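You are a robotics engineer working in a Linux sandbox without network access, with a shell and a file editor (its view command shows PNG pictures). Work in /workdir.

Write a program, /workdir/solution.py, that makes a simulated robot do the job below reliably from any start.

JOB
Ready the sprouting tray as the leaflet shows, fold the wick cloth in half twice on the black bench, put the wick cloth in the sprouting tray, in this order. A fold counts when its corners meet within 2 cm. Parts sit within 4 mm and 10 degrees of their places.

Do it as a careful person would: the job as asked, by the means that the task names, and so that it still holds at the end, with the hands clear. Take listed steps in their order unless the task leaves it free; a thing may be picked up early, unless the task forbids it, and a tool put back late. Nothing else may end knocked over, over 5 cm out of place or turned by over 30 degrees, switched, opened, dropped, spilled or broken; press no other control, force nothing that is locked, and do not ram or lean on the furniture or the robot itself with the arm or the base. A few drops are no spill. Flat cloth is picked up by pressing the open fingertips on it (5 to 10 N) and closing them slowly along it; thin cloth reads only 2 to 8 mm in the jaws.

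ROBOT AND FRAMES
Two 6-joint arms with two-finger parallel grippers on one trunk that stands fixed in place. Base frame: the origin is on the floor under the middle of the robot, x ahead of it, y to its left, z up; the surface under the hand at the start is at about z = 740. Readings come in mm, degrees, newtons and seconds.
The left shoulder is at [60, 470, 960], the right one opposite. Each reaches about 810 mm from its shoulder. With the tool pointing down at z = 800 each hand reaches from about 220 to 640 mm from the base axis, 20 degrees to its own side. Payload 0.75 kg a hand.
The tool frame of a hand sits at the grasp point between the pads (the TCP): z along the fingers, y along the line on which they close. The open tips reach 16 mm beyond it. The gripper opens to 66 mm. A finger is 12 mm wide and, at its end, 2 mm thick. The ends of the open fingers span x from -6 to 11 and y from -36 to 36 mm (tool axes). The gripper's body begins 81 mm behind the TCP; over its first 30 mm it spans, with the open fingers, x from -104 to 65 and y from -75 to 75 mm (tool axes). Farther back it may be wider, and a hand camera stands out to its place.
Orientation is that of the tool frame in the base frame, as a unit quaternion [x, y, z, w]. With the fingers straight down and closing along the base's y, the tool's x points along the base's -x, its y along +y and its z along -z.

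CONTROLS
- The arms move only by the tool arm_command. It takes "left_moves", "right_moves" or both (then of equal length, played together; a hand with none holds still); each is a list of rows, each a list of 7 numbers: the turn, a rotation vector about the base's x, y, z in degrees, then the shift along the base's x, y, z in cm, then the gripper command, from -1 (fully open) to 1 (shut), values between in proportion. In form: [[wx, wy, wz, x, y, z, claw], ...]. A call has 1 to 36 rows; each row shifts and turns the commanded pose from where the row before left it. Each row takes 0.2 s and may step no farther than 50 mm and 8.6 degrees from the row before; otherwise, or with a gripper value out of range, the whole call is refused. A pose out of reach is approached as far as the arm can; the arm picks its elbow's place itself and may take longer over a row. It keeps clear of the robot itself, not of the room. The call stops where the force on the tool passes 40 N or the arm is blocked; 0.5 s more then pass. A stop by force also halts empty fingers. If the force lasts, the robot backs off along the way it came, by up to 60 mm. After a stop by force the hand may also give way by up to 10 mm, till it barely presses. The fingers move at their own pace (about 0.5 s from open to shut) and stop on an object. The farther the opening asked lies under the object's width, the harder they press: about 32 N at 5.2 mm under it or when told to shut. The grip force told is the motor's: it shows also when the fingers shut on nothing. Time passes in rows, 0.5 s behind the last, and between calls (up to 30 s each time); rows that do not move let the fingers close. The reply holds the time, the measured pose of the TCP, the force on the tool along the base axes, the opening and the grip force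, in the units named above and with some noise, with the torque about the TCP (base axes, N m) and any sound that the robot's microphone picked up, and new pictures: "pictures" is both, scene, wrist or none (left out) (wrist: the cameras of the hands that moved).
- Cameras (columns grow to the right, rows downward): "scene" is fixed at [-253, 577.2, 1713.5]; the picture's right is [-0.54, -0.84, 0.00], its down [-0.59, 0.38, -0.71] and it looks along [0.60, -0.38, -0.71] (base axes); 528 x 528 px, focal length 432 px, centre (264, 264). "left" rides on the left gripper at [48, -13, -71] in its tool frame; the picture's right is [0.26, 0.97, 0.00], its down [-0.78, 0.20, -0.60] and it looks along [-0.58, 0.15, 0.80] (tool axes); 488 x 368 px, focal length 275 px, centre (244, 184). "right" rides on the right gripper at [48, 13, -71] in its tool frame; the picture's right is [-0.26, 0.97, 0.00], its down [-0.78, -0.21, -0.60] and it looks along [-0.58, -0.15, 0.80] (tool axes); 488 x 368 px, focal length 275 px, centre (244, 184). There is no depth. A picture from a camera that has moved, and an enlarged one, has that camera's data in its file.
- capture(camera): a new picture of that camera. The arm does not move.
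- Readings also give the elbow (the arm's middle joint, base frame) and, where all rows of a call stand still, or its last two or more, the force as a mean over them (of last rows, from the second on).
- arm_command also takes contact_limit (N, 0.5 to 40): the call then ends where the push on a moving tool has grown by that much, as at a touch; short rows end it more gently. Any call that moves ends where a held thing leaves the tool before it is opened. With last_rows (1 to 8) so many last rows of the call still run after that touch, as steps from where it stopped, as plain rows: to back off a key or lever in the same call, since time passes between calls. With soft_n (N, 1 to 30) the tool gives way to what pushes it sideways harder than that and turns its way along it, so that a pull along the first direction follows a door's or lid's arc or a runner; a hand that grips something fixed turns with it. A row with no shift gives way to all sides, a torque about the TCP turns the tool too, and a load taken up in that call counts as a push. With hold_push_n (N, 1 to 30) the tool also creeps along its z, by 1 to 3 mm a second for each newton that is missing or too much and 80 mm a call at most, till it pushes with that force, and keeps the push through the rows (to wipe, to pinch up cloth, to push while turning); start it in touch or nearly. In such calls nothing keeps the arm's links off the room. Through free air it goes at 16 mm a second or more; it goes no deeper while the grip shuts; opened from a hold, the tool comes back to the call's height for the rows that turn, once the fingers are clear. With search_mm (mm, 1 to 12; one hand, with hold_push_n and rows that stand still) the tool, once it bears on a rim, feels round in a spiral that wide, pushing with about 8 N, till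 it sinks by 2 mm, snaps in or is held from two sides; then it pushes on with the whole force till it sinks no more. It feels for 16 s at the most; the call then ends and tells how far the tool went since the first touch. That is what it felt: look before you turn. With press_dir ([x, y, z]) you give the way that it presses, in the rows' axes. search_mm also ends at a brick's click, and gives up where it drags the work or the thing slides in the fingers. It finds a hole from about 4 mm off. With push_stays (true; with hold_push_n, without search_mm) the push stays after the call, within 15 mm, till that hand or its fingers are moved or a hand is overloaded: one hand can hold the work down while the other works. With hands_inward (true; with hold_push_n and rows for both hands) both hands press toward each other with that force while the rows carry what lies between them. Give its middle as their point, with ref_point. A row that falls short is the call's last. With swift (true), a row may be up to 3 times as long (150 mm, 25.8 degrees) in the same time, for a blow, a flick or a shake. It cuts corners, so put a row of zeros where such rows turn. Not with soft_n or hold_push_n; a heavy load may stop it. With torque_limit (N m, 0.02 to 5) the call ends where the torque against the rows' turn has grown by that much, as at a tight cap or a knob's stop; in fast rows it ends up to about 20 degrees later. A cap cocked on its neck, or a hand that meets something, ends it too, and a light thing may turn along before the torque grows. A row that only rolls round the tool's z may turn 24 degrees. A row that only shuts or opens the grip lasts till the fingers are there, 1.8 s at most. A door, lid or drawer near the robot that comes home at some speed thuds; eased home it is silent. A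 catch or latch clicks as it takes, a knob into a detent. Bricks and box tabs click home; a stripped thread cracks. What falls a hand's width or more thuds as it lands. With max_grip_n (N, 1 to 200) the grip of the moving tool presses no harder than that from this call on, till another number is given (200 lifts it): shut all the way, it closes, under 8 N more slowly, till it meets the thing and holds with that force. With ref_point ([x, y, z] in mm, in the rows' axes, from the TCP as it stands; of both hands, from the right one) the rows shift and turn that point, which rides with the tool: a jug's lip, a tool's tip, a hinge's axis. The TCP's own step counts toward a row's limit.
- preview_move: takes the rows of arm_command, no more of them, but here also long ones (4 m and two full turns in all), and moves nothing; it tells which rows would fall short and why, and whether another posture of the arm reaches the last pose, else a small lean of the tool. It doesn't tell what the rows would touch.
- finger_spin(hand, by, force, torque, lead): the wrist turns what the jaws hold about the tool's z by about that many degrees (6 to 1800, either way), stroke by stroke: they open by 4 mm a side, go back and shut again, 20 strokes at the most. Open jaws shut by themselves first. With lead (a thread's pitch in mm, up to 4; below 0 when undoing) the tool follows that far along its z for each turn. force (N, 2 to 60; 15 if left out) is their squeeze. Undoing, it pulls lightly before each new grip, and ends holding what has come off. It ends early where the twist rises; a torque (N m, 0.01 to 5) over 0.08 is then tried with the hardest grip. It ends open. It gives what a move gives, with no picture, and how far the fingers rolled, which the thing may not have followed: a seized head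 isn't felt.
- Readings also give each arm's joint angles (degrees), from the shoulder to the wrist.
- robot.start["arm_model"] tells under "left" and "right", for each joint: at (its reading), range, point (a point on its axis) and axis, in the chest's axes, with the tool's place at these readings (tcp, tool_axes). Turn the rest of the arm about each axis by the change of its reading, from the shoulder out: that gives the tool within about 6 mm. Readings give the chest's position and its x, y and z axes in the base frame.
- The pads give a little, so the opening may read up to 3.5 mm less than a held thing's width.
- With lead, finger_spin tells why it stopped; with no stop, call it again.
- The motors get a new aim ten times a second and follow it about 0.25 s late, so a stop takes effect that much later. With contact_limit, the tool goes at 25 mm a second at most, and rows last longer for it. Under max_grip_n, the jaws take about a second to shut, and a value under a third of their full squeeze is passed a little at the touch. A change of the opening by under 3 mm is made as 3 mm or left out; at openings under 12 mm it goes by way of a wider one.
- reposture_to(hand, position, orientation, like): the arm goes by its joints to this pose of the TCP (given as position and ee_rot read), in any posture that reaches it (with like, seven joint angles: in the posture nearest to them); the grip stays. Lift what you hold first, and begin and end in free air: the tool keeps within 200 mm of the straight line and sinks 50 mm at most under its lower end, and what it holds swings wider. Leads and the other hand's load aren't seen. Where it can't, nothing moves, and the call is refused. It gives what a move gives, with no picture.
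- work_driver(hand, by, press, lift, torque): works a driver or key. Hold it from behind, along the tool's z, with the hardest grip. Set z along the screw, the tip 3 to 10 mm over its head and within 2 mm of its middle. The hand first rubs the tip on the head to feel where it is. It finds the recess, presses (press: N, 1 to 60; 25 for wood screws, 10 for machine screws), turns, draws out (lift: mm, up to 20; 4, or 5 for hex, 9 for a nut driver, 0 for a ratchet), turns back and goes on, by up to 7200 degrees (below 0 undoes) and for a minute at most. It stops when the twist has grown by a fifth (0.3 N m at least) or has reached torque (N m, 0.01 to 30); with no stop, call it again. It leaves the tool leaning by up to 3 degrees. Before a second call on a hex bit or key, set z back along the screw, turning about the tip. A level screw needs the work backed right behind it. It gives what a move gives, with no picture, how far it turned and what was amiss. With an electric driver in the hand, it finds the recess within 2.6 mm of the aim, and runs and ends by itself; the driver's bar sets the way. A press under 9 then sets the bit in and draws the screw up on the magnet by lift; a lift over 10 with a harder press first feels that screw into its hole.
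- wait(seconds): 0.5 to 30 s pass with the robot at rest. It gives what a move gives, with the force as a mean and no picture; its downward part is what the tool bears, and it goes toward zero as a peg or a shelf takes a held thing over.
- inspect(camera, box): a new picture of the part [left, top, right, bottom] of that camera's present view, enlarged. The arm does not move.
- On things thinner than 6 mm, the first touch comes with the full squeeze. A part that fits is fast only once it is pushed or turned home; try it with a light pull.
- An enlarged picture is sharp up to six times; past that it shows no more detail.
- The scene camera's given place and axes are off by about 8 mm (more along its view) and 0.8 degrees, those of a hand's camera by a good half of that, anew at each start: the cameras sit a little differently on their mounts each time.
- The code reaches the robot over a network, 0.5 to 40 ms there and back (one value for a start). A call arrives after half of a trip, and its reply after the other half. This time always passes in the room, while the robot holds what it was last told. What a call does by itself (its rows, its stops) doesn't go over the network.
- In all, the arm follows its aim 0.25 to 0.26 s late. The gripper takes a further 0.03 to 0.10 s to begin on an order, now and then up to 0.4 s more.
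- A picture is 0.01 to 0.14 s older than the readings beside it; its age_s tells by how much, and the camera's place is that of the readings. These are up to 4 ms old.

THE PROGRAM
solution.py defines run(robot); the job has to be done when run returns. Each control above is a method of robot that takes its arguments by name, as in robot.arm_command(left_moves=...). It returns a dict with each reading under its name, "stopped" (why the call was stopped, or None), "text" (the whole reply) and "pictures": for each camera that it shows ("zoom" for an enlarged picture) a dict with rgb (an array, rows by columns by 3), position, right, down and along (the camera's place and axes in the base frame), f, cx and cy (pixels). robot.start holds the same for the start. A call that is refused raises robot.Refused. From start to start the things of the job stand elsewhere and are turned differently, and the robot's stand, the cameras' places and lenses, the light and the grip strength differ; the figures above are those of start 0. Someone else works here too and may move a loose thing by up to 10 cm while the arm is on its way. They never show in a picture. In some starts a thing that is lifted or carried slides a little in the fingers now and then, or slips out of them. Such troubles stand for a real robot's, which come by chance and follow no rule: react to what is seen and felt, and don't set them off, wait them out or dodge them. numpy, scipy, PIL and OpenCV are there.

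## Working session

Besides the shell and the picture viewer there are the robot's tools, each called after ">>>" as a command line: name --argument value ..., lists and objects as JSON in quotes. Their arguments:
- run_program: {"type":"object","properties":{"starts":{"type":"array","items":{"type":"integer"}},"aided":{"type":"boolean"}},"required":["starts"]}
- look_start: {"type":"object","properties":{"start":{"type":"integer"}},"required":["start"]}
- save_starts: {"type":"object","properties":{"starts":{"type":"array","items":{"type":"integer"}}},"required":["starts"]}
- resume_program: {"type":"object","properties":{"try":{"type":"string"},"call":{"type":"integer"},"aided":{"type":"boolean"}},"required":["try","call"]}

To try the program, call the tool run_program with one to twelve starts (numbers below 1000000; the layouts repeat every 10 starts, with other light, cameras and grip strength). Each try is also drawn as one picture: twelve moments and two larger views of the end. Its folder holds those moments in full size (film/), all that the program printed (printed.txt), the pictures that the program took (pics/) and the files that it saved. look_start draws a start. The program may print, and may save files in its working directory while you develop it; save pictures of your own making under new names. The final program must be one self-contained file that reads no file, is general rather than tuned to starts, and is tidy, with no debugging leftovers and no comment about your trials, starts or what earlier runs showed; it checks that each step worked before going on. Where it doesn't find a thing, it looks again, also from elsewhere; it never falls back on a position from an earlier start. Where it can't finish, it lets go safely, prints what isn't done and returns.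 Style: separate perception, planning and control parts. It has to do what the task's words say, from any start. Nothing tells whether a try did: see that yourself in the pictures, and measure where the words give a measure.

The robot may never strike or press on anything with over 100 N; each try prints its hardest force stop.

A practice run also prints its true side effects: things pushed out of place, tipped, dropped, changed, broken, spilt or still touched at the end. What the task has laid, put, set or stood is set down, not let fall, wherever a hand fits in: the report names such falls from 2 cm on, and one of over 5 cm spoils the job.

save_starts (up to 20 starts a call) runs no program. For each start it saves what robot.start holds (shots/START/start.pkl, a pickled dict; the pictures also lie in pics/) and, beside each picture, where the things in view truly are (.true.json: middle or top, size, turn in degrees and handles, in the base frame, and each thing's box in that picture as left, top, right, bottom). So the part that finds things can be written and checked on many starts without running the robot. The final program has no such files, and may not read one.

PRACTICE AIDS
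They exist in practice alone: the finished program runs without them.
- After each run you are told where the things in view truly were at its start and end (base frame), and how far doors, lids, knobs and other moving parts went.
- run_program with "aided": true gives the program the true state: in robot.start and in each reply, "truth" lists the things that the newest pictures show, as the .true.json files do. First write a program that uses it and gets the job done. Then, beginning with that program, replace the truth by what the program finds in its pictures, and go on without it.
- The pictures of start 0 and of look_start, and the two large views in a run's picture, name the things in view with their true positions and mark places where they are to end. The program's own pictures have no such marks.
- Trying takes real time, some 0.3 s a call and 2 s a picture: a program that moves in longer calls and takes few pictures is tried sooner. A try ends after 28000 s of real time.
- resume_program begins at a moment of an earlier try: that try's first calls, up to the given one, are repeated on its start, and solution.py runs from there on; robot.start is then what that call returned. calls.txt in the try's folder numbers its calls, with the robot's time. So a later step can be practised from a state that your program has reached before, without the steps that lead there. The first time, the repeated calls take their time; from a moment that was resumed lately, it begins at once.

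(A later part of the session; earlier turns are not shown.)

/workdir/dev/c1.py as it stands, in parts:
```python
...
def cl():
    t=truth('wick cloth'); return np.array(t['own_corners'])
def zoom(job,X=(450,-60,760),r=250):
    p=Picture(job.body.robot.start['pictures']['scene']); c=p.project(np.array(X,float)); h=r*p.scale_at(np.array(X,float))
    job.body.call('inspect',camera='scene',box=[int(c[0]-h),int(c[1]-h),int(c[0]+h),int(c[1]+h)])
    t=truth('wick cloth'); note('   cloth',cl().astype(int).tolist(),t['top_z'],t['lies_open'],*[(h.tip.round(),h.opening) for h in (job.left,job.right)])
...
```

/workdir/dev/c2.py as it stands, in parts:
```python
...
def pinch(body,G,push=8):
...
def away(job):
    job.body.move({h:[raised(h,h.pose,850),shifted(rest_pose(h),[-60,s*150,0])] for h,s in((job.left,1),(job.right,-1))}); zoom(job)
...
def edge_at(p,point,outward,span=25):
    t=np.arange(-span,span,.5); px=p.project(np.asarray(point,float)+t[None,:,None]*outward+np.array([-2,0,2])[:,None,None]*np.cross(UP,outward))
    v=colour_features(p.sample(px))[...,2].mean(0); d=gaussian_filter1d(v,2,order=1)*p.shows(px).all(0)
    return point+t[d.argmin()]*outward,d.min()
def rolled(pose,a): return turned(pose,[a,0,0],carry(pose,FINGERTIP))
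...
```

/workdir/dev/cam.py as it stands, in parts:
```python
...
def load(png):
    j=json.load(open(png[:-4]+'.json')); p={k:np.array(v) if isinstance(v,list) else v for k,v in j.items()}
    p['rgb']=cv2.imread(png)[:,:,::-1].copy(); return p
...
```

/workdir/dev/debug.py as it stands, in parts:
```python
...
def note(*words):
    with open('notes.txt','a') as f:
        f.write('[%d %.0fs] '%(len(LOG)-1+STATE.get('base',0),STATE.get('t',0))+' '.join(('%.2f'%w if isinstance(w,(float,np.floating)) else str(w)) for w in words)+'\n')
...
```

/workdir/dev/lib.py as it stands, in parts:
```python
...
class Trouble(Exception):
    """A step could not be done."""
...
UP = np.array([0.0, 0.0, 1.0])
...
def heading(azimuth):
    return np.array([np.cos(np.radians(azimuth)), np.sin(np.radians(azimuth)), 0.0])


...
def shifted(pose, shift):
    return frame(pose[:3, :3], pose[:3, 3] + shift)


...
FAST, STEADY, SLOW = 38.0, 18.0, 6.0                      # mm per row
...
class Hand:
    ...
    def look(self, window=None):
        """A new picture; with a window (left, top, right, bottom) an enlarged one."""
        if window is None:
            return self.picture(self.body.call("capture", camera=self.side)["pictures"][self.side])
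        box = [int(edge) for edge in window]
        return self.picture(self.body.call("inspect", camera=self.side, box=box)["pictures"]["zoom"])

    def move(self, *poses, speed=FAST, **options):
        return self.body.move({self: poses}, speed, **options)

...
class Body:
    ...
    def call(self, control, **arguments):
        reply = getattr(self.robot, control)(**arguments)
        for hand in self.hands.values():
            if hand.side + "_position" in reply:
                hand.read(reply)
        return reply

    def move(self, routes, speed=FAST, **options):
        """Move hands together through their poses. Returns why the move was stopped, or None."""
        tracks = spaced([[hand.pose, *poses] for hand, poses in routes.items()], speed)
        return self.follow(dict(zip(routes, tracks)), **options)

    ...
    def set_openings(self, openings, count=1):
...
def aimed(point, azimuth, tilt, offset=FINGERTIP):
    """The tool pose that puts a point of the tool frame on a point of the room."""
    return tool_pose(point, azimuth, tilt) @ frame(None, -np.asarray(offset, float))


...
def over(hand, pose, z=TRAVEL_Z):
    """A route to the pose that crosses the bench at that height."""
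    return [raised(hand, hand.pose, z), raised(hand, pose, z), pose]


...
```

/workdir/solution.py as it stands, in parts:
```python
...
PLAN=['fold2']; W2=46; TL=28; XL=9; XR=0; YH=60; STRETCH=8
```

```bash
cd /workdir; cat dev/debug.py dev/c1.py dev/c2.py dev/cfg.py; cat dev/build.sh dev/last.sh dev/pm.sh dev/util.py dev/m1.py
```

```text
# ---- development harness
import pickle, traceback, io, sys, time
np.set_printoptions(precision=1, suppress=True, linewidth=200)
LOG=[]; STATE={}
def note(*words):
    with open('notes.txt','a') as f:
        f.write('[%d %.0fs] '%(len(LOG)-1+STATE.get('base',0),STATE.get('t',0))+' '.join(('%.2f'%w if isinstance(w,(float,np.floating)) else str(w)) for w in words)+'\n')
def truth(name):
    return STATE.get('truth',{}).get(name)
class Logged:
    def __init__(s,r):
        s._r=r; s.start=r.start; s.Refused=r.Refused; LOG.append(('start',{},r.start))
    def __getattr__(s,n):
        def f(**k):
            o=getattr(s._r,n)(**k); LOG.append((n,k,o)); STATE['t']=o.get('time_s',STATE.get('t',0))
            if o.get('stopped'): note('   stop:',o['stopped'][:110])
            for l in o['text'].split('\n'):
                if 'sound' in l or 'heard' in l or 'short' in l: note('   text:',l[:160])
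            for t in o.get('truth',[]): STATE.setdefault('truth',{})[t['name']+(' top' if 'top' in t else '')]=t
            return o
        return f
def _flat(x,memo):
    if id(x) in memo: return memo[id(x)]
    if isinstance(x,Logged): return None
    if type(x).__name__ in('Job','Body','Hand','ArmModel','Holder','Socket','Cloth'):
        d=memo[id(x)]={'__class__':type(x).__name__}
        d.update({k:_flat(v,memo) for k,v in vars(x).items() if k!='body' or type(x).__name__!='Holder'}); return d
    if isinstance(x,(list,tuple)): return [_flat(v,memo) for v in x]
    if isinstance(x,dict): return {k:_flat(v,memo) for k,v in x.items()}
    return x if isinstance(x,(np.ndarray,float,int,str,bool,np.generic)) else None
def _restore(x,d,seen):
    if id(x) in seen: return
    seen.add(id(x))
    for k,v in d.items():
        if k=='__class__' or v is None: continue
        cur=getattr(x,k,None)
        if isinstance(v,dict) and '__class__' in v:
            if cur is None: cur=globals()[v['__class__']].__new__(globals()[v['__class__']]); setattr(x,k,cur)
            _restore(cur,v,seen)
        elif k=='sockets':
            for a,b in zip(cur,v): a.filled=b['filled']
        elif k=='hands':
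            for n in v: _restore(cur[n],v[n],seen)
        else: setattr(x,k,v)
def run(robot):
    robot=Logged(robot)
    try:
        if RESUME:
            now=robot.start
            first,base,saved=pickle.load(open('/workdir/runs/%s/ck_%s.pkl'%RESUME,'rb'))
            robot.start=first; job=Job(robot); _restore(job,saved,set()); STATE['base']=base
            LOG[0]=('start',{},first)
        else: job=Job(robot); first=robot.start
        steps=dict(job.steps())
        for name in PLAN or list(steps):
            note('==',name)
            steps[name]() if name in steps else globals()[name](job)
            pickle.dump((first,len(LOG)-1+STATE.get('base',0),_flat(job,{})),open('ck_%s.pkl'%name,'wb'))
            note('== done',name,{h.side:h.model.errors for h in job.body.hands.values()} if name=='survey' else '')
    except Exception: print(traceback.format_exc()[-900:])
    finally: pickle.dump(LOG,open('log.pkl','wb'))

def corner_edges(pose):
    along=np.arange(4,44,2.0)[:,None]
    a,b=pose[:3,:3]@heading(45),pose[:3,:3]@heading(-45)
    return np.vstack([pose[:3,3]+along*a,pose[:3,3]+along*b]),np.vstack([np.tile(-a,(len(along),1)),np.tile(b,(len(along),1))])
def sight_corner(picture,pose,span=30):
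    light=cv2.GaussianBlur(colour_features(picture.rgb)[...,2],(0,0),1.0)
    shifts=grid(span*heading(0),span*heading(90),1.5); best=None
    for yaw in np.arange(-12,12.1,4):
        p=pose@level_frame([0,0,0],yaw); P,D=corner_edges(p); N=np.cross(UP,D)
        i,o=picture.project(P+2.5*N+shifts[:,None]),picture.project(P-2.5*N+shifts[:,None])
        s=(np.clip(picture.lookup(light,i)-picture.lookup(light,o),-.2,.25)*picture.shows(i)*picture.shows(o)).sum(1)
        if best is None or s.max()>best[0]: best=(s.max(),shifted(p,shifts[s.argmax()]))
    def edges_at(p):
        P,D=corner_edges(p); px,n=image_normals(picture,P,D); sign=np.sign(((picture.project(P+np.cross(UP,D))-px)*n).sum(1))
        k=picture.shows(px); return P[k],D[k],(sign[:,None]*UP)[k]
    sc=picture.scale_at(pose[:3,3])
    return fit_pose(picture,edges_at,best[1],[5,5,.01,.01,.01,6],np.maximum(2,np.array([4,3,2])*sc))
def cl():
    t=truth('wick cloth'); return np.array(t['own_corners'])
def zoom(job,X=(450,-60,760),r=250):
    p=Picture(job.body.robot.start['pictures']['scene']); c=p.project(np.array(X,float)); h=r*p.scale_at(np.array(X,float))
    job.body.call('inspect',camera='scene',box=[int(c[0]-h),int(c[1]-h),int(c[0]+h),int(c[1]+h)])
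    t=truth('wick cloth'); note('   cloth',cl().astype(int).tolist(),t['top_z'],t['lies_open'],*[(h.tip.round(),h.opening) for h in (job.left,job.right)])
def corner_at(hand,c,yaw,span=30):
    s=sight_corner(hand.look(),level_frame([c[0],c[1],742],yaw),span); note('corner',hand.side,s.pose[:3,3],yaw_of(s.pose),s.matched,s.share); return s.pose[:3,3]


ZW=(120,20,368,206)
def pinch(body,G,push=8):
    body.move({h:[shifted(G[h],UP*12)] for h in G},speed=SLOW)
    for h in G: h.settle(shifted(G[h],UP*10),level=1.5,height=4)
    body.move({h:[G[h]] for h in G},speed=SLOW)
    for h in G: h.load=-push
    body.follow({h:[h.pose]*2 for h in G},pressing=True)
    for h in G: note('pressed',difference(h.pose,G[h]),h.force); h.look(ZW)
    w0=next(iter(G)).aperture
    rows={h:[body.row(np.zeros(6),w) for w in list(np.linspace(w0,14,int((w0-14)/7)+2)[1:])+[0]] for h in G}
    body.send(rows)
    for h in G: h.aperture=0; h.look(ZW); note('closed',h.side,difference(h.pose,G[h]),h.opening,h.force); h.load=0
def away(job):
    job.body.move({h:[raised(h,h.pose,850),shifted(rest_pose(h),[-60,s*150,0])] for h,s in((job.left,1),(job.right,-1))}); zoom(job)
def fold1(job):
    b=job.body; L,R=job.left,job.right; zoom(job); c=cl(); w=W1
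    near={L:c[0],R:c[1]}; far={L:c[3],R:c[2]}; sg={L:1,R:-1}; az={L:-90,R:90}; tilt={L:12,R:0}
    for h in near: h.aperture=w
    def grip(h):
        return aimed(np.r_[(near[h]+far[h])[:2]/2,742.5]+[0,-(14 if h is L else -5),0],az[h],tilt[h])
    b.move({h:over(h,shifted(grip(h),[0,sg[h]*75,170])) for h in near})
    for h in near:
        p=h.look()
        for d,y in((near,-45),(far,-135)):
            s=sight_corner(p,level_frame([*d[h][:2],742],y*sg[h]),12); note('corner',s.pose[:3,3],s.matched); d[h]=s.pose[:3,3]
    b.move({h:[shifted(grip(h),UP*30)] for h in near})
    pinch(b,{h:grip(h) for h in near}); zoom(job)
    if min(h.opening for h in near)<.8: raise Trouble('missed')
    A={h:h.tip for h in near}
    def at(h,x,z): return aimed([x,A[h][1],742+z],az[h],tilt[h])
    for ts in ([(480,60),(440,150),(285,155)],[(310,127),(365,75)],[(425,18),(450,8)]):
        b.move({h:[at(h,*t) for t in ts] for h in near},speed=STEADY); zoom(job)
    b.set_openings({h:18 for h in near},1)
    b.move({h:[shifted(h.pose,[0,0,70])] for h in near},speed=SLOW*2)
    for h in near: h.look()
    away(job)
def peek(job):
    b=job.body; L,R=job.left,job.right; c=cl(); m=c.mean(0); L.aperture=66
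    L.move(*over(L,aimed([m[0]+5,m[1],800],0,20),870)); L.look(); L.look((100,0,388,217)); away(job)
def edge_at(p,point,outward,span=25):
    t=np.arange(-span,span,.5); px=p.project(np.asarray(point,float)+t[None,:,None]*outward+np.array([-2,0,2])[:,None,None]*np.cross(UP,outward))
    v=colour_features(p.sample(px))[...,2].mean(0); d=gaussian_filter1d(v,2,order=1)*p.shows(px).all(0)
    return point+t[d.argmin()]*outward,d.min()
def rolled(pose,a): return turned(pose,[a,0,0],carry(pose,FINGERTIP))
def fold2(job):
    b=job.body; L,R=job.left,job.right; b.call('capture',camera='scene'); c=cl(); w=W2
    xe=c[:,0].mean(); ym=c[:,1].mean()
    for h in (L,R): h.aperture=w
    tilt={L:TL,R:0}
    P={L:np.array([xe,ym,742]),R:np.array([xe+146,ym,745])}
    b.move({h:over(h,aimed(P[h]+[(-4 if h is L else 10),0,36],0,tilt[h]),850) for h in P})
    p=L.look(); e=[edge_at(p,P[L]+[0,y,0],-heading(0)) for y in(-23,0,23)]; note(e); P[L]=np.array([(e[0][0][0]+e[2][0][0])/2+XL,ym,744])
    p=R.look(); e=[edge_at(p,P[R]+[0,y,0],heading(0)) for y in(-23,0,23)]; note(e); P[R]=np.array([(e[0][0][0]+e[2][0][0])/2+XR,ym,743])
    G={h:aimed(P[h],0,tilt[h]) for h in P}
    pinch(b,G); zoom(job,(380,-40,780),200)
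    if min(h.opening for h in P)<.8: raise Trouble('missed')
    A={h:h.tip for h in P}; half=(A[R][0]-A[L][0]+STRETCH)/2; xm=(A[R][0]+A[L][0])/2
    def at(h,y,z,yaw):
        s=1 if h is R else -1
        return rolled(aimed([xm,y,742+z]+s*half*heading(yaw),yaw,tilt[h]),np.clip((y+60)/3.5,0,30) if h is R else 0)
    for ts in ([(ym+5,50,0)],[(ym+50,145,-10),(YH,150,-20)],[(YH-25,128,-20),(YH-80,108,-20)],[(YH-120,70,-20),(YH-175,20,-20),(YH-200,10,-20)]):
        b.move({h:[at(h,*t) for t in ts] for h in P},speed=STEADY); zoom(job,(380,-40,780),200)
        for h in P: h.look()
    b.set_openings({h:18 for h in P},1)
    b.move({h:[shifted(h.pose,UP*70)] for h in P},speed=SLOW*2)
    for h in P: h.look()
    away(job)
RESUME=('034_start3','peek')
PLAN=['fold2']; W2=46; TL=28; XL=9; XR=0; YH=60; STRETCH=8
#!/bin/bash
# build.sh [extra files]: lib.py from src; solution.py = src + extras
cd /workdir; cat src/*.py > dev/lib.py; cat src/*.py "$@" > solution.py
#!/bin/bash
cd /workdir; r=$(ls runs | tail -1); date; echo $r; cut -c1-${1:-190} runs/$r/notes.txt | sed 's/array//g; s/np.float64//g'; cat runs/$r/printed.txt; ls runs/$r/pics/*.png | xargs -n1 basename | sed 's/.png//' | tr '\n' ' '
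#!/bin/bash
# montage of the newest run's pictures: pm.sh cols scale [skip]
cd /workdir; r=$(ls runs | tail -1); python3 dev/mont.py a $1 $2 $(ls runs/$r/pics/*.png | grep -v _scene | tail -n +${3:-2})
import pickle,time,sys; from lib import *
np.set_printoptions(precision=2, suppress=True, linewidth=200)
def models(st):
    M={}
    for h in('left','right'):
        M[h]=ArmModel(st,h); M[h].mount,_=find_camera_mount(st['pictures'][h],stated_tool(st,h),st[h+'_width'])
    return M
def mkpic(m,h,data,o):
    q=m.solve(stated_tool(o,h),np.array(o[h+'_joint angles'])[m.JOINTS]); tool=m.true_pose(q)
    p=Picture(data,tool@m.mount); p.tool=tool; p.joints=q; p.hide_fingers(o[h+'_width']); return p
def hand_pics(run):
    L=pickle.load(open(f'/workdir/runs/{run}/log.pkl','rb')); last={}; out=[]
    for n,k,o in L:
        last.update(o)
        for c,p in o.get('pictures',{}).items():
            h=k.get('camera',c)
            if h!='scene': out.append((h,p,dict(last)))
    return L[0][2],out
def draw(p,solids,sc=2,hide=True):
    im=cv2.resize(p.rgb,None,fx=sc,fy=sc,interpolation=cv2.INTER_CUBIC)
    if hide:
        cs,_=cv2.findContours(p.hidden,cv2.RETR_LIST,cv2.CHAIN_APPROX_SIMPLE); cv2.drawContours(im,[(c*sc).astype(np.int32) for c in cs],-1,(255,0,255),1)
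    if solids:
        P,D,C=visible_edges(p,solids); uv,n=image_normals(p,P,D); off,f=find_edges(p,uv,n,C,2.)
        for u,o,ff in zip(uv,off,f): cv2.circle(im,tuple(int(x*16) for x in u*sc-.5),20,(0,255,255) if ff and abs(o)<1 else (255,0,0),-1,cv2.LINE_AA,4)
    return im
def show(ims,cols,name='a'):
    ims=list(ims)
    H=max(i.shape[0] for i in ims); W=max(i.shape[1] for i in ims)
    ims=[cv2.copyMakeBorder(i,0,H-i.shape[0],0,W-i.shape[1],0) for i in ims]
    while len(ims)%cols: ims.append(ims[0]*0)
    cv2.imwrite(f'/workdir/view/{name}.png',np.vstack([np.hstack(ims[i:i+cols]) for i in range(0,len(ims),cols)])[:,:,::-1])
def calls(run):
    L=pickle.load(open(f'/workdir/runs/{run}/log.pkl','rb')); last={}; out=[]
    for n,k,o in L:
        last.update(o); out.append((n,k,dict(last),o.get('pictures',{})))
    return out
def ck_models(run,name='survey'):
    first,base,saved=pickle.load(open(f'/workdir/runs/{run}/ck_{name}.pkl','rb')); M={}
    for h in('left','right'):
        M[h]=ArmModel(first,h); d=saved['body']['hands'][h]['model']; M[h].errors=d['errors']; M[h].mount=d['mount']
    return M,saved
def pic_at(C,M,i):
    n,k,o,ps=C[i]; h=k['camera']; return mkpic(M[h],h,list(ps.values())[0],o)
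from util import *
def top(p,z=742,x0=250,x1=680,y0=-260,y1=170,res=1.):
    X,Y=np.meshgrid(np.arange(x1,x0,-res),np.arange(y1,y0,-res),indexing='ij')
    px=p.project(np.stack([X,Y,0*X+z],-1)); im=p.sample(px); im[~p.shows(px)]=(60,0,60)
    im=im.astype(np.uint8).copy()
    for x in range(300,680,50): cv2.line(im,(0,int((x1-x)/res)),(12,int((x1-x)/res)),(255,0,0))
    return im
if __name__=='__main__':
    M,_=ck_models('014_start3','return'); C=calls('021_start3')
    ims=[top(pic_at(C,M,i)) for i in range(len(C)) if C[i][0]=='capture' and i+169 in(172,173,197,198)]
    C=calls('022_start3'); ims+=[top(pic_at(C,M,3))]
    import json
    for s in (0,1,2,4,5):
        st=pickle.load(open(f'../shots/{s}/start.pkl','rb')); ims.append(top(Picture(st['pictures']['scene'])))
    show(ims,5)
```

```bash
cd /workdir; ls runs/036_start3 runs/036_start3/film; dev/last.sh; ls runs/036_start3/pics/*scene* runs/036_start3/pics/*zoom*; cat dev/mont.py; python3 -c "
import json;print(json.dumps([t for t in json.load(open('shots/3/'+[f for f in __import__('os').listdir('shots/3') if 'scene' in f and 'true' in f][0])) ],indent=0)[:200])" 2>/dev/null; ls shots/3 shots/3/*
```

```text
runs/036_start3:
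calls.txt
ck_fold2.pkl
film
film.png
log.pkl
notes.txt
pics
printed.txt
solution.py

runs/036_start3/film:
00_279s.png
01_279s.png
02_279s.png
03_279s.png
04_279s.png
05_297s.png
06_297s.png
07_316s.png
08_316s.png
09_316s.png
10_316s.png
11_316s.png
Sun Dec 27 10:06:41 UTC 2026
036_start3
[200 0s] == fold2
[203 284s] [(([310. , -76.2, 742. ]), np.float32(-0.08659411)), (([308.5, -53.2, 742. ]), np.float32(-0.08375473)), (([308.5, -30.2, 742. ]), np.float32(-0.08946521))]
[204 284s] [(([456.5, -76.2, 745. ]), np.float32(-0.10397707)), (([456.5, -53.2, 745. ]), np.float32(-0.094175056)), (([457. , -30.2, 745. ]), np.float32(-0.09468805))]
[208 289s] pressed [-0.   0.2  0.2 -1.2  1.3  1.2] [ 0.9  1.8 12.7]
[209 289s] pressed [-0.5 -2.3 -1.8  0.2 -0.5  0.1] [ 9.2  6.6 10.7]
[212 297s] closed left [-1.7 -0.8 -0.5 -1.5  1.6  1.1] 3.60 [ 3.7 -5.3 12.5]
[213 297s] closed right [-3.2 -2.2 -1.7 -0.2  0.   0.3] 2.40 [-4.2 -3.9 10.8]
[214 297s]    cloth [[317, 80, 741], [322, -196, 742], [322, -193, 741], [318, 73, 741]] 765.00 0.45 (([316., -54., 743.]), 3.6) (([454., -55., 741.]), 2.4)
[216 298s]    cloth [[314, 73, 741], [315, -167, 742], [316, -165, 741], [317, 67, 741]] 809.00 0.40 (([316., -46., 788.]), 3.2) (([455., -46., 788.]), 2.0)
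[220 302s]    cloth [[313, 96, 762], [291, 48, 773], [308, 75, 761], [315, 94, 761]] 913.00 0.10 (([316.,  82., 901.]), 3.2) (([455.,  38., 886.]), 2.0)
[224 304s]    cloth [[343, 55, 741], [316, 24, 741], [336, 38, 741], [345, 53, 741]] 868.00 0.14 (([317.,   9., 847.]), 3.2) (([454., -42., 859.]), 2.0)
[228 308s]    cloth [[369, 7, 741], [342, -10, 741], [369, -1, 741], [375, 4, 741]] 776.00 0.25 (([ 318., -113.,  747.]), 3.2) (([ 453., -167.,  755.]), 2.0)
[236 316s]    cloth [[369, 8, 741], [342, -10, 741], [369, -1, 741], [375, 5, 741]] 772.00 0.26 (([ 328.,  545., 1000.]), 18.4) (([ 328., -548.,  994.]), 18.0)
[236 316s] == done fold2 
237_zoom 238_scene 240_left 241_right 246_zoom 247_zoom 250_zoom 251_zoom 252_zoom 254_zoom 255_left 256_right 258_zoom 259_left 260_right 262_zoom 263_left 264_right 266_zoom 267_left 268_right 271_left 272_right 275_zoom runs/036_start3/pics/237_zoom.json
runs/036_start3/pics/237_zoom.png
runs/036_start3/pics/238_scene.json
runs/036_start3/pics/238_scene.png
runs/036_start3/pics/246_zoom.json
runs/036_start3/pics/246_zoom.png
runs/036_start3/pics/247_zoom.json
runs/036_start3/pics/247_zoom.png
runs/036_start3/pics/250_zoom.json
runs/036_start3/pics/250_zoom.png
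runs/036_start3/pics/251_zoom.json
runs/036_start3/pics/251_zoom.png
runs/036_start3/pics/252_zoom.json
runs/036_start3/pics/252_zoom.png
runs/036_start3/pics/254_zoom.json
runs/036_start3/pics/254_zoom.png
runs/036_start3/pics/258_zoom.json
runs/036_start3/pics/258_zoom.png
runs/036_start3/pics/262_zoom.json
runs/036_start3/pics/262_zoom.png
runs/036_start3/pics/266_zoom.json
runs/036_start3/pics/266_zoom.png
runs/036_start3/pics/275_zoom.json
runs/036_start3/pics/275_zoom.png
import sys,cv2,glob,numpy as np,os
# usage: mont.py out cols scale files...
out,cols,sc=sys.argv[1],int(sys.argv[2]),float(sys.argv[3])
fs=sys.argv[4:]
ims=[]
for f in fs:
    im=cv2.imread(f); im=cv2.resize(im,None,fx=sc,fy=sc,interpolation=cv2.INTER_AREA if sc<1 else cv2.INTER_CUBIC)
    cv2.putText(im,os.path.basename(f)[:-4],(3,14),0,.5,(0,255,255),1); ims.append(im)
H=max(i.shape[0] for i in ims); W=max(i.shape[1] for i in ims)
ims=[cv2.copyMakeBorder(i,0,H-i.shape[0],0,W-i.shape[1],0) for i in ims]
while len(ims)%cols: ims.append(ims[0]*0)
cv2.imwrite('/workdir/view/'+out+'.png',np.vstack([np.hstack(ims[i:i+cols]) for i in range(0,len(ims),cols)]))
shots/3/start.pkl

shots/3:
pics
start.pkl

shots/3/pics:
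000_left.json
000_left.png
000_left.true.json
000_right.json
000_right.png
000_right.true.json
000_scene.json
000_scene.png
000_scene.true.json
```

```bash
cd /workdir; p=runs/036_start3/pics; python3 dev/mont.py a 3 0.95 $p/237_zoom.png $p/252_zoom.png $p/254_zoom.png $p/258_zoom.png $p/262_zoom.png $p/275_zoom.png; python3 -c "
import json
for t in json.load(open('shots/3/pics/000_scene.true.json')) if isinstance(json.load(open('shots/3/pics/000_scene.true.json')),list) else json.load(open('shots/3/pics/000_scene.true.json')).get('things',[]):
    if 'cloth' in t['name']: print(t)"
```

```text
{'name': 'wick cloth', 'centre': [486.0, -56.0, 740.0], 'corners': [[325.0, 97.0, 741.0], [333.0, -206.0, 741.0], [637.0, -203.0, 741.0], [629.0, 99.0, 741.0]], 'top_z': 742.0, 'own_corners': [[325.0, 97.0, 741.0], [333.0, -206.0, 741.0], [637.0, -203.0, 741.0], [629.0, 99.0, 741.0]], 'lies_open': 1.0, 'box': [170, 270, 293, 341]}
```

View /workdir/view/a.png

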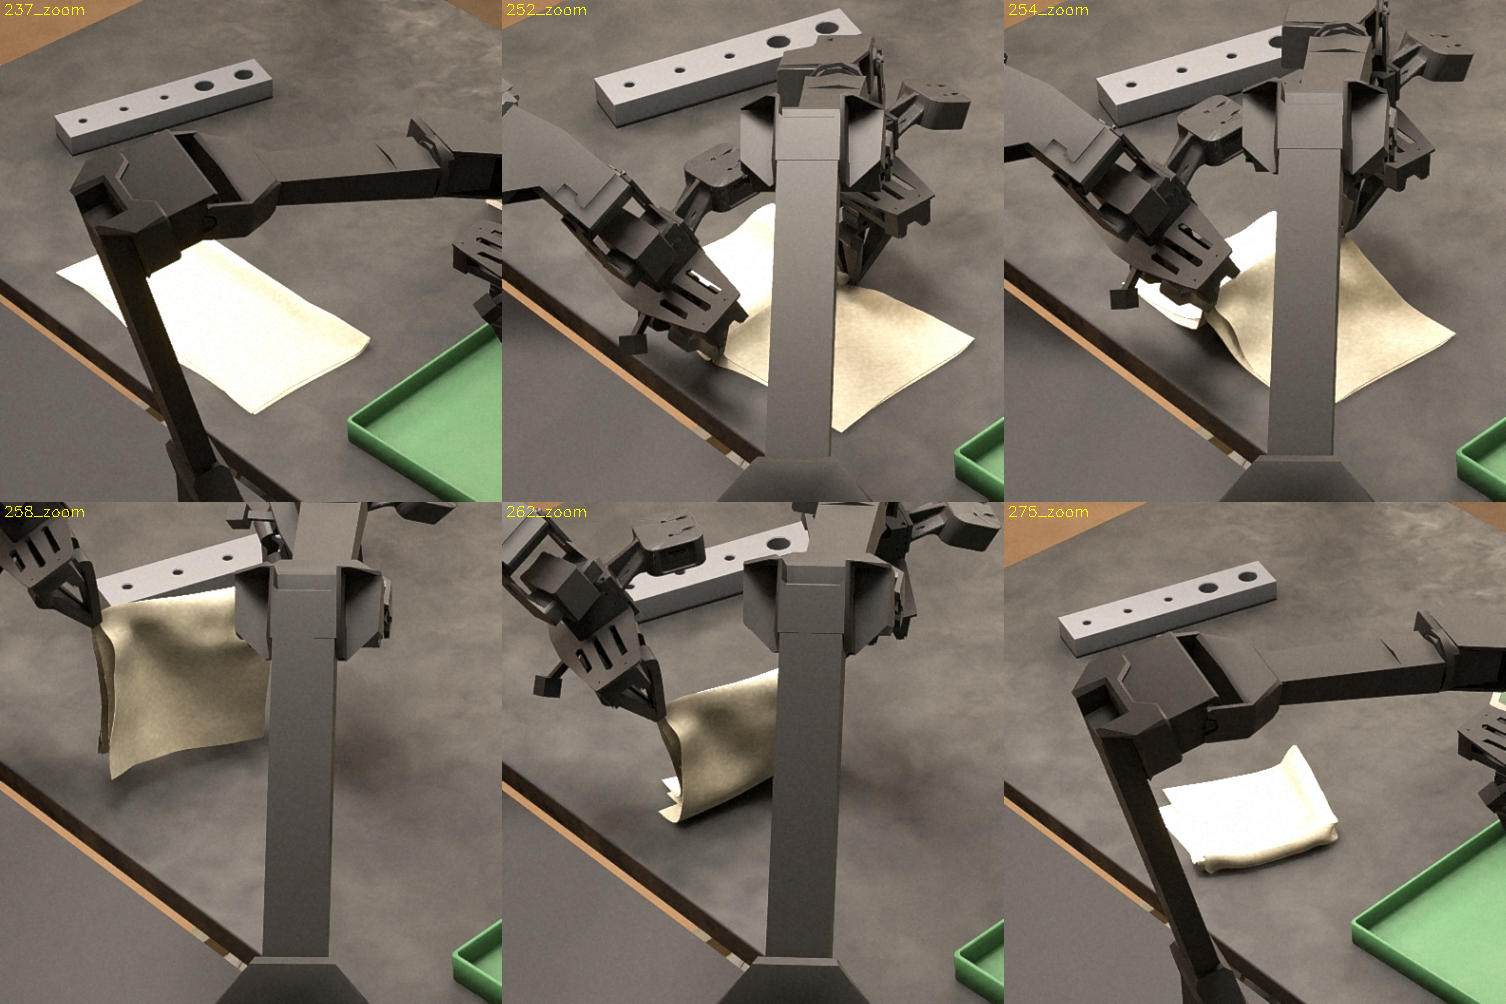

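```bash
cd /workdir; cat dev/c4.py; grep -n "def " dev/c3.py; for r in runs/0{15..36}_*; do echo -n "$r $(grep -c hold_push_n $r/calls.txt) | "; done; tail -3 runs/036_start3/calls.txt | cut -c1-200
```

```text
import os
def queued():
    n=len(os.listdir('/workdir/runs')); return QUEUE[max(0,min(len(QUEUE)-1,n-Q0))],n
def ends3(job):
    b=job.body; L,R=job.left,job.right; c=tcl(job); Z=(100,0,388,217)
    (step,P),n=queued(); P=dict(zip((L,R),P)); note(n,step,list(P.values()))
    G={L:aimed([c[0][0]-P[L][0],min(c[0][1],c[3][1])-P[L][1],744.5],-90,0),R:aimed([c[1][0]-P[R][0],max(c[1][1],c[2][1])+P[R][1],744.5],90,0)}
    for h in G: h.aperture=P[h][2]
    b.move({h:over(h,shifted(G[h],UP*12),840) for h in G})
    b.move({h:[G[h]] for h in G},speed=SLOW)
    for h in G: h.load=-P[h][3]
    b.follow({h:[h.pose]*2 for h in G},pressing=True)
    def st(t):
        o=LOG[-1][2]; note(t,[(o[s+'_width'],o[s+'_gripper_force'],o[s+'_ft_force'][2]) for s in('left','right')],L.tip,R.tip)
    st('pressed')
    b.send({h:[b.row(np.r_[0,0,0,0,0,.01*(-1)**i],x) for i,x in enumerate(np.linspace(h.aperture,14,step+1)[1:])] for h in G})
    st('half')
    for h in G: b.send({h:[b.row(np.zeros(6),0)]},max_grip_n=P[h][4]); h.aperture=0
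    st('shut'); tcl(job)
    for h in G: h.load=0
    b.move({h:[shifted(h.pose,[0,s*-10,45])] for h,s in ((L,1),(R,-1))},speed=SLOW); st('lift')
    for h in G: h.look(Z)
    tcl(job)
2:def tcl(job):
4:def two(job):
17:def one(job):
24:    def at(y,z): return aimed([A[0],y,742+z],AZ,TILT)
28:def ends(job):
49:def f2(job):
59:    def at(h,y,z):
69:def ends2(job):
80:    def st(t):
runs/015_start3 0 | runs/016_start3 0 | runs/017_start3 0 | runs/018_start3 0 | runs/019_start3 0 | runs/020_start3 0 | runs/021_start3 0 | runs/022_start3 0 | runs/023_start3 0 | runs/024_start3 0 | runs/025_start3 0 | runs/026_start3 0 | runs/027_start3 0 | runs/028_start3 0 | runs/029_start3 0 | runs/030_start3 0 | runs/031_start3 0 | runs/032_start3 0 | runs/033_start3 0 | runs/034_start3 0 | runs/035_start3 0 | runs/036_start3 0 | 234 311.2 s capture
235 316.2 s arm_command
236 316.2 s inspect
```

```bash
cd /workdir; python3 - <<'E'
import pickle,glob
for r in sorted(glob.glob('runs/0[1-3]*')):
    try: L=pickle.load(open(r+'/log.pkl','rb'))
    except Exception as e: continue
    n=sum('hold_push_n' in k for _,k,_ in L)
    if n: print(r,n)
E
cat dev/c3.py | sed -n 1,60p
```

```text
runs/015_start3 1
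runs/016_start3 20

def tcl(job):
    job.body.call('capture',camera='scene'); c=cl(); note('   cloth',c.astype(int).tolist(),truth('wick cloth')['top_z']); return c
def two(job):
    b=job.body; R=job.right; c=tcl(job)
    xe=min(c[0][0]+c[1][0],c[2][0]+c[3][0])/2; ym=c[:,1].mean()
    R.aperture=W2; G=aimed([xe+DX,ym,744.5],AZ,TILT)
    R.move(raised(R,R.pose,900),aimed([400,-200,900],AZ/2,0),shifted(G,UP*60)); R.look()
    R.move(shifted(G,UP*12),speed=SLOW); R.settle(shifted(G,UP*10),level=1.5,height=4); R.move(G,speed=SLOW)
    note('down',difference(R.pose,G),R.force); R.load=-PUSH
    b.follow({R:[R.pose]*2},pressing=True); note('pressed',difference(R.pose,G),R.force); R.look((100,0,388,217))
    for w in STOPS:
        b.send({R:[b.row(np.zeros(6),x) for x in (np.linspace(R.aperture,w,int((R.aperture-w)/5)+2)[1:] if w else [0])]}); R.aperture=w
        R.look((100,0,388,217)); note('closing',w,R.opening,difference(R.pose,G),R.force)
    b.call('wait',seconds=1.0); note('closed',R.opening); tcl(job); R.load=0
    R.shift(UP*40,SLOW); R.look((100,0,388,217)); note('lifted',R.opening,R.tip); tcl(job)
def one(job):
    b=job.body; R=job.right; c=tcl(job)
    xe=min(c[0][0]+c[1][0],c[2][0]+c[3][0])/2; ym=c[:,1].mean()
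    R.aperture=W2; G=aimed([xe+DX,ym,744.5],AZ,TILT)
    R.move(raised(R,R.pose,900),shifted(G,UP*60)); R.look()
    pinch(b,{R:G},PUSH); b.call('wait',seconds=1.0); note('closed',R.opening); zoom(job,(370,-60,760),200)
    A=R.tip
    def at(y,z): return aimed([A[0],y,742+z],AZ,TILT)
    for ts in ([(ym,50)],[(ym+40,150)],[(ym+5,127),(ym-50,75)],[(ym-110,22),(ym-135,12)]):
        R.move(*[at(*t) for t in ts],speed=STEADY); zoom(job,(370,-80,780),200); R.look()
    R.set_opening(24); R.move(backed(R.pose,70),speed=SLOW*2); R.look(); R.shift(UP*80); R.look(); away(job)
def ends(job):
    b=job.body; L,R=job.left,job.right; c=tcl(job); Z=(100,0,388,217)
    G={L:aimed([c[0][0]-DXS[0],min(c[0][1],c[3][1])-IN,744.5],-90,0),R:aimed([c[1][0]-DXS[1],max(c[1][1],c[2][1])+IN,744.5],90,0)}
    w={L:WS[0],R:WS[1]}; push={L:PS[0],R:PS[1]}
    for h in G: h.aperture=w[h]
    b.move({h:over(h,shifted(G[h],UP*30),880) for h in G})
    b.move({h:[shifted(G[h],UP*12)] for h in G},speed=SLOW)
    for h in G: h.settle(shifted(G[h],UP*10),level=1.5,height=4)
    b.move({h:[G[h]] for h in G},speed=SLOW)
    for h in G: h.load=-push[h]
    b.follow({h:[h.pose]*2 for h in G},pressing=True)
    for h in G: note('pressed',difference(h.pose,G[h]),h.force); h.look(Z)
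    for k in (.6,.25,0):
        ws={h:np.linspace(h.aperture,14+k*(w[h]-14),4)[1:] for h in G}
        b.send({h:[b.row(np.zeros(6),x) for x in list(ws[h])+[0]*(k==0)] for h in G})
        for h in G: h.aperture=ws[h][-1]*(k>0); h.look(Z); note('closing',h.side,h.opening,difference(h.pose,G[h]),h.force)
    b.call('wait',seconds=1.0); note('closed',L.opening,R.opening); tcl(job)
    for h in G: h.load=0
    b.move({h:[shifted(h.pose,[0,s*-10,45])] for h,s in ((L,1),(R,-1))},speed=SLOW)
    for h in G: h.look(Z); note('lifted',h.opening,h.tip)
    tcl(job)
def f2(job):
    b=job.body; L,R=job.left,job.right; c=tcl(job); w=W2
    xe=min(c[0][0]+c[1][0],c[2][0]+c[3][0])/2; ym=c[:,1].mean()
    for h in (L,R): h.aperture=w
    tilt={L:TL,R:TR}
    P={L:np.array([xe+XL,ym,744]),R:np.array([xe+XR,ym,743.5])}; G={h:aimed(P[h],0,tilt[h]) for h in P}
    b.move({h:over(h,shifted(G[h],UP*40),860) for h in P})
    pinch(b,G); b.call('wait',seconds=1.0); zoom(job,(370,-40,780),200)
    if min(h.opening for h in P)<.8: raise Trouble('missed')
    A={h:h.tip for h in P}
    def at(h,y,z):
        return rolled(aimed([A[h][0]+STRETCH*(1 if h is R else -1),y,742+z],0,tilt[h]),np.clip((y+40)/4,0,25) if h is R else np.clip((y+80)/3,-25,0))
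```

```bash
cd /workdir; cat > dev/c5.py <<'E'

import os
def queued():
    n=len(os.listdir('/workdir/runs')); return QUEUE[max(0,min(len(QUEUE)-1,n-Q0))]
def spread(): 
    c=cl()[:,:2]; return np.linalg.norm(c[:,None]-c,axis=-1).max()
def f2(job):
    q=queued(); note(q)
    b=job.body; L,R=job.left,job.right; b.call('capture',camera='scene'); c=cl(); w=46
    xe=c[:,0].mean(); ym=c[:,1].mean()
    for h in (L,R): h.aperture=w
    tilt={L:q.get('TL',28),R:0}
    P={L:np.array([xe,ym,742]),R:np.array([xe+146,ym,745])}
    b.move({h:over(h,aimed(P[h]+[(-4 if h is L else 10),0,36],0,tilt[h]),850) for h in P})
    p=L.look(); e=[edge_at(p,P[L]+[0,y,0],-heading(0)) for y in(-23,0,23)]; P[L]=np.array([(e[0][0][0]+e[2][0][0])/2+q['XL'],ym,744])
    p=R.look(); e=[edge_at(p,P[R]+[0,y,0],heading(0)) for y in(-23,0,23)]; P[R]=np.array([(e[0][0][0]+e[2][0][0])/2+q['XR'],ym,743])
    G={h:aimed(P[h],0,tilt[h]) for h in P}
    pinch(b,G)
    if min(h.opening for h in P)<.8: raise Trouble('missed')
    A={h:h.tip for h in P}; half=(A[R][0]-A[L][0]+q['S'])/2; xm=(A[R][0]+A[L][0])/2
    def at(h,x,y,z,yaw):
        s=1 if h is R else -1
        return rolled(aimed([xm+x,y,742+z]+s*half*heading(yaw),yaw,tilt[h]),np.clip((y+60)/3.5,0,30) if h is R else 0)
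    for ts in [[(0,ym+5,50,0)]+q['path'][0]]+q['path'][1:]:
        b.move({h:[at(h,*t) for t in ts] for h in P},speed=STEADY); zoom(job,(380,-40,780),200)
    b.set_openings({h:18 for h in P},1)
    b.move({h:[shifted(h.pose,UP*70)] for h in P},speed=SLOW*2)
    for h in P: h.look()
    away(job); note('SPREAD',spread())
E
cat > dev/cfg.py <<'E'
RESUME=('034_start3','peek'); PLAN=['f2']; Q0=37
PA=[[(0,-5,145,-10),(0,60,150,-20)],[(0,35,128,-20),(0,-20,108,-20)],[(0,-60,70,-20),(0,-115,20,-20),(0,-140,10,-20)],[(0,-185,10,-20)]]
QUEUE=[dict(XL=12.5,XR=0,S=8,path=PA),dict(XL=9,XR=0,S=8,path=PA)]
E
dev/build.sh dev/debug.py dev/c1.py dev/c2.py dev/c5.py dev/cfg.py; ls runs | wc -l
```

```text
38
```

>>> resume_program --try "034_start3" --call 200 --aided true

```text
start 3: the program ran to its end; ended at 325 s after 31 calls; force stops 0; side effects: none; picture: runs/037_start3/film.png
truly, at the start (base frame, mm): sprouting tray middle [488.0, -394.0, 753.0], turned -87.0 degrees; drip feeder middle [664.0, 218.0, 789.0], turned -105.0 degrees; dial thermometer middle [479.0, 269.0, 769.0], turned -105.0 degrees; name stake middle [571.0, 244.0, 774.0], turned -105.0 degrees; moisture meter middle [525.0, 256.0, 769.0], turned -105.0 degrees; drip feeder middle [618.0, 231.0, 789.0], turned -105.0 degrees; wick cloth middle [486.0, -56.0, 740.0], its own corners [[325.0, 97.0, 741.0], [333.0, -206.0, 741.0], [637.0, -203.0, 741.0], [629.0, 99.0, 741.0]], 100% lying open; black bench top [615.0, -95.0, 740.0], turned -90.0 degrees; sprouting tray top [466.0, -395.0, 744.0], turned -87.0 degrees
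truly, at the end (base frame, mm): sprouting tray middle [486.0, -394.0, 753.0], turned -87.0 degrees; name stake middle [596.0, -388.0, 774.0], turned -87.0 degrees; moisture meter middle [598.0, -434.0, 769.0], turned -88.0 degrees; drip feeder middle [601.0, -479.0, 789.0], turned -87.0 degrees; wick cloth middle [415.0, -120.0, 744.0], its own corners [[390.0, -11.0, 742.0], [387.0, -34.0, 740.0], [392.0, -25.0, 741.0], [390.0, -19.0, 742.0]], 28% lying open; black bench top [615.0, -95.0, 740.0], turned -90.0 degrees; sprouting tray top [465.0, -395.0, 744.0], turned -87.0 degrees
```

>>> resume_program --try "034_start3" --call 200 --aided true

```text
start 3: the program ran to its end; ended at 318 s after 29 calls; force stops 0; side effects: none; picture: runs/038_start3/film.png
truly, at the start (base frame, mm): sprouting tray middle [488.0, -394.0, 753.0], turned -87.0 degrees; drip feeder middle [664.0, 218.0, 789.0], turned -105.0 degrees; dial thermometer middle [479.0, 269.0, 769.0], turned -105.0 degrees; name stake middle [571.0, 244.0, 774.0], turned -105.0 degrees; moisture meter middle [525.0, 256.0, 769.0], turned -105.0 degrees; drip feeder middle [618.0, 231.0, 789.0], turned -105.0 degrees; wick cloth middle [486.0, -56.0, 740.0], its own corners [[325.0, 97.0, 741.0], [333.0, -206.0, 741.0], [637.0, -203.0, 741.0], [629.0, 99.0, 741.0]], 100% lying open; black bench top [615.0, -95.0, 740.0], turned -90.0 degrees; sprouting tray top [466.0, -395.0, 744.0], turned -87.0 degrees
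truly, at the end (base frame, mm): sprouting tray middle [486.0, -394.0, 753.0], turned -87.0 degrees; name stake middle [596.0, -388.0, 774.0], turned -87.0 degrees; moisture meter middle [598.0, -434.0, 769.0], turned -88.0 degrees; drip feeder middle [601.0, -479.0, 789.0], turned -87.0 degrees; wick cloth middle [410.0, -121.0, 746.0], its own corners [[408.0, -17.0, 741.0], [363.0, -41.0, 741.0], [376.0, -20.0, 741.0], [388.0, -23.0, 742.0]], 28% lying open; black bench top [615.0, -95.0, 740.0], turned -90.0 degrees; sprouting tray top [465.0, -395.0, 744.0], turned -87.0 degrees
```

```bash
cd /workdir; ls runs | head -50 | tr '\n' ' '; for r in 037 038; do echo; cut -c1-170 runs/${r}_start3/notes.txt | sed 's/array//g'; done; python3 dev/mont.py a 5 0.62 $(ls runs/037_start3/pics/*zoom.png | tail -5) $(ls runs/038_start3/pics/*zoom.png | tail -5)
```

```text
002_start1 002_start5 003_start1 004_start0 005_start0 006_start0 007_start0 007_start13 008_start0 009_start0 009_start21 010_start0 011_start2 012_start2 013_start3 014_start3 015_start3 016_start3 017_start3 018_start3 019_start3 020_start3 021_start3 022_start3 023_start3 024_start3 025_start3 026_start3 027_start3 028_start3 029_start3 030_start3 031_start3 032_start3 033_start3 034_start3 035_start3 036_start3 037_start3 038_start3 
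[200 0s] == f2
[200 0s] {'XL': 9, 'XR': 0, 'S': 8, 'path': [[(0, -5, 145, -10), (0, 60, 150, -20)], [(0, 35, 128, -20), (0, -20, 108, -20)], [(0, -60, 70, -20), (0, -115, 20, -20), (0, 
[212 292s] pressed [-0.1  0.2 -0.1 -0.7  1.1  0.9] [-0.5  6.2 15.3]
[213 292s] pressed [-2.3 -3.2 -1.5 -0.5  0.3 -0.1] [ 0.3 -1.7  9.6]
[216 304s] closed left [-1.5 -1.2 -0.6 -1.2  1.7  1.4] 3.60 [ 0.   4.5 12.2]
[217 304s] closed right [-4.  -1.9 -1.8 -0.6  0.3 -0. ] 8.40 [ 4.6  5.4 11.1]
[219 308s]    cloth [[319, 103, 760], [312, 80, 758], [309, 83, 757], [323, 94, 759]] 908.00 0.09 (([319.,  84., 897.]), 1.6) (([452.,  39., 885.]), 1.6)
[221 311s]    cloth [[337, 57, 741], [339, 28, 741], [342, 41, 741], [346, 53, 741]] 870.00 0.14 (([319.,   7., 847.]), 1.6) (([452., -42., 857.]), 1.6)
[223 314s]    cloth [[363, 18, 742], [361, -7, 740], [364, 3, 741], [364, 10, 742]] 769.00 0.26 (([ 318., -112.,  749.]), 1.6) (([ 449., -165.,  755.]), 1.6)
[224 315s]    text: left hand out of reach, approached as far as the arm can: row 3 (row 3: joint 2 at its end (1 is at the shoulder); short by 12.0 mm and 1.0 degrees)
[225 315s]    cloth [[373, -11, 742], [372, -35, 740], [376, -25, 741], [374, -19, 742]] 767.00 0.27 (([ 321., -137.,  751.]), 1.6) (([ 450., -198.,  753.]), 1.
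[231 325s]    cloth [[390, -11, 742], [387, -34, 740], [392, -25, 741], [390, -19, 742]] 764.00 0.28 (([331., 546., 993.]), 17.6) (([ 328., -547.,  992.]), 17.6
[231 325s] SPREAD 23.19
[231 325s] == done f2 

[200 0s] == f2
[200 0s] {'XL': 9, 'XR': 0, 'S': 8, 'path': [[(0, -5, 145, -10), (0, 60, 150, -20)], [(0, 35, 128, -20), (0, -20, 108, -20)], [(0, -60, 70, -20), (0, -115, 20, -20), (0, 
[210 291s] pressed [ 1.4  0.5  0.  -1.1  1.6  1.5] [ 0.1  3.2 12.4]
[211 291s] pressed [ 0.1 -0.5 -1.8  0.1 -0.1 -0.3] [ 6.9  6.3 11.4]
[214 298s] closed left [ 0.8 -0.1 -0.3 -1.2  2.1  2. ] 1.60 [ 1.2  0.3 12.4]
[215 298s] closed right [-1.4 -0.2 -1.6 -0.2  0.  -0.2] 2.80 [ 0.9 -0.8  9.7]
[217 303s]    cloth [[370, 86, 755], [324, 63, 755], [313, 73, 763], [345, 97, 764]] 910.00 0.10 (([324.,  84., 898.]), 1.6) (([456.,  43., 891.]), 1.6)
[219 305s]    cloth [[384, 58, 741], [331, 15, 741], [342, 45, 741], [366, 48, 741]] 871.00 0.14 (([322.,   9., 847.]), 1.6) (([451., -41., 851.]), 1.6)
[221 308s]    cloth [[407, 6, 741], [360, -20, 741], [372, 2, 741], [386, 0, 742]] 775.00 0.27 (([ 324., -112.,  748.]), 1.6) (([ 453., -165.,  756.]), 1.6)
[222 310s]    text: left hand out of reach, approached as far as the arm can: row 2 (row 2: joint 2 at its end (1 is at the shoulder); short by 5.0 mm and 0.0 degrees)
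[223 310s]    cloth [[410, -17, 741], [364, -42, 741], [376, -21, 741], [389, -23, 742]] 774.00 0.27 (([ 325., -134.,  748.]), 1.6) (([ 454., -188.,  754.]), 1.
[229 318s]    cloth [[408, -17, 741], [363, -41, 741], [376, -20, 741], [388, -23, 742]] 778.00 0.28 (([ 330.,  545., 1000.]), 17.6) (([ 327., -546.,  994.]), 1
[229 318s] SPREAD 51.00
[229 318s] == done f2 
```

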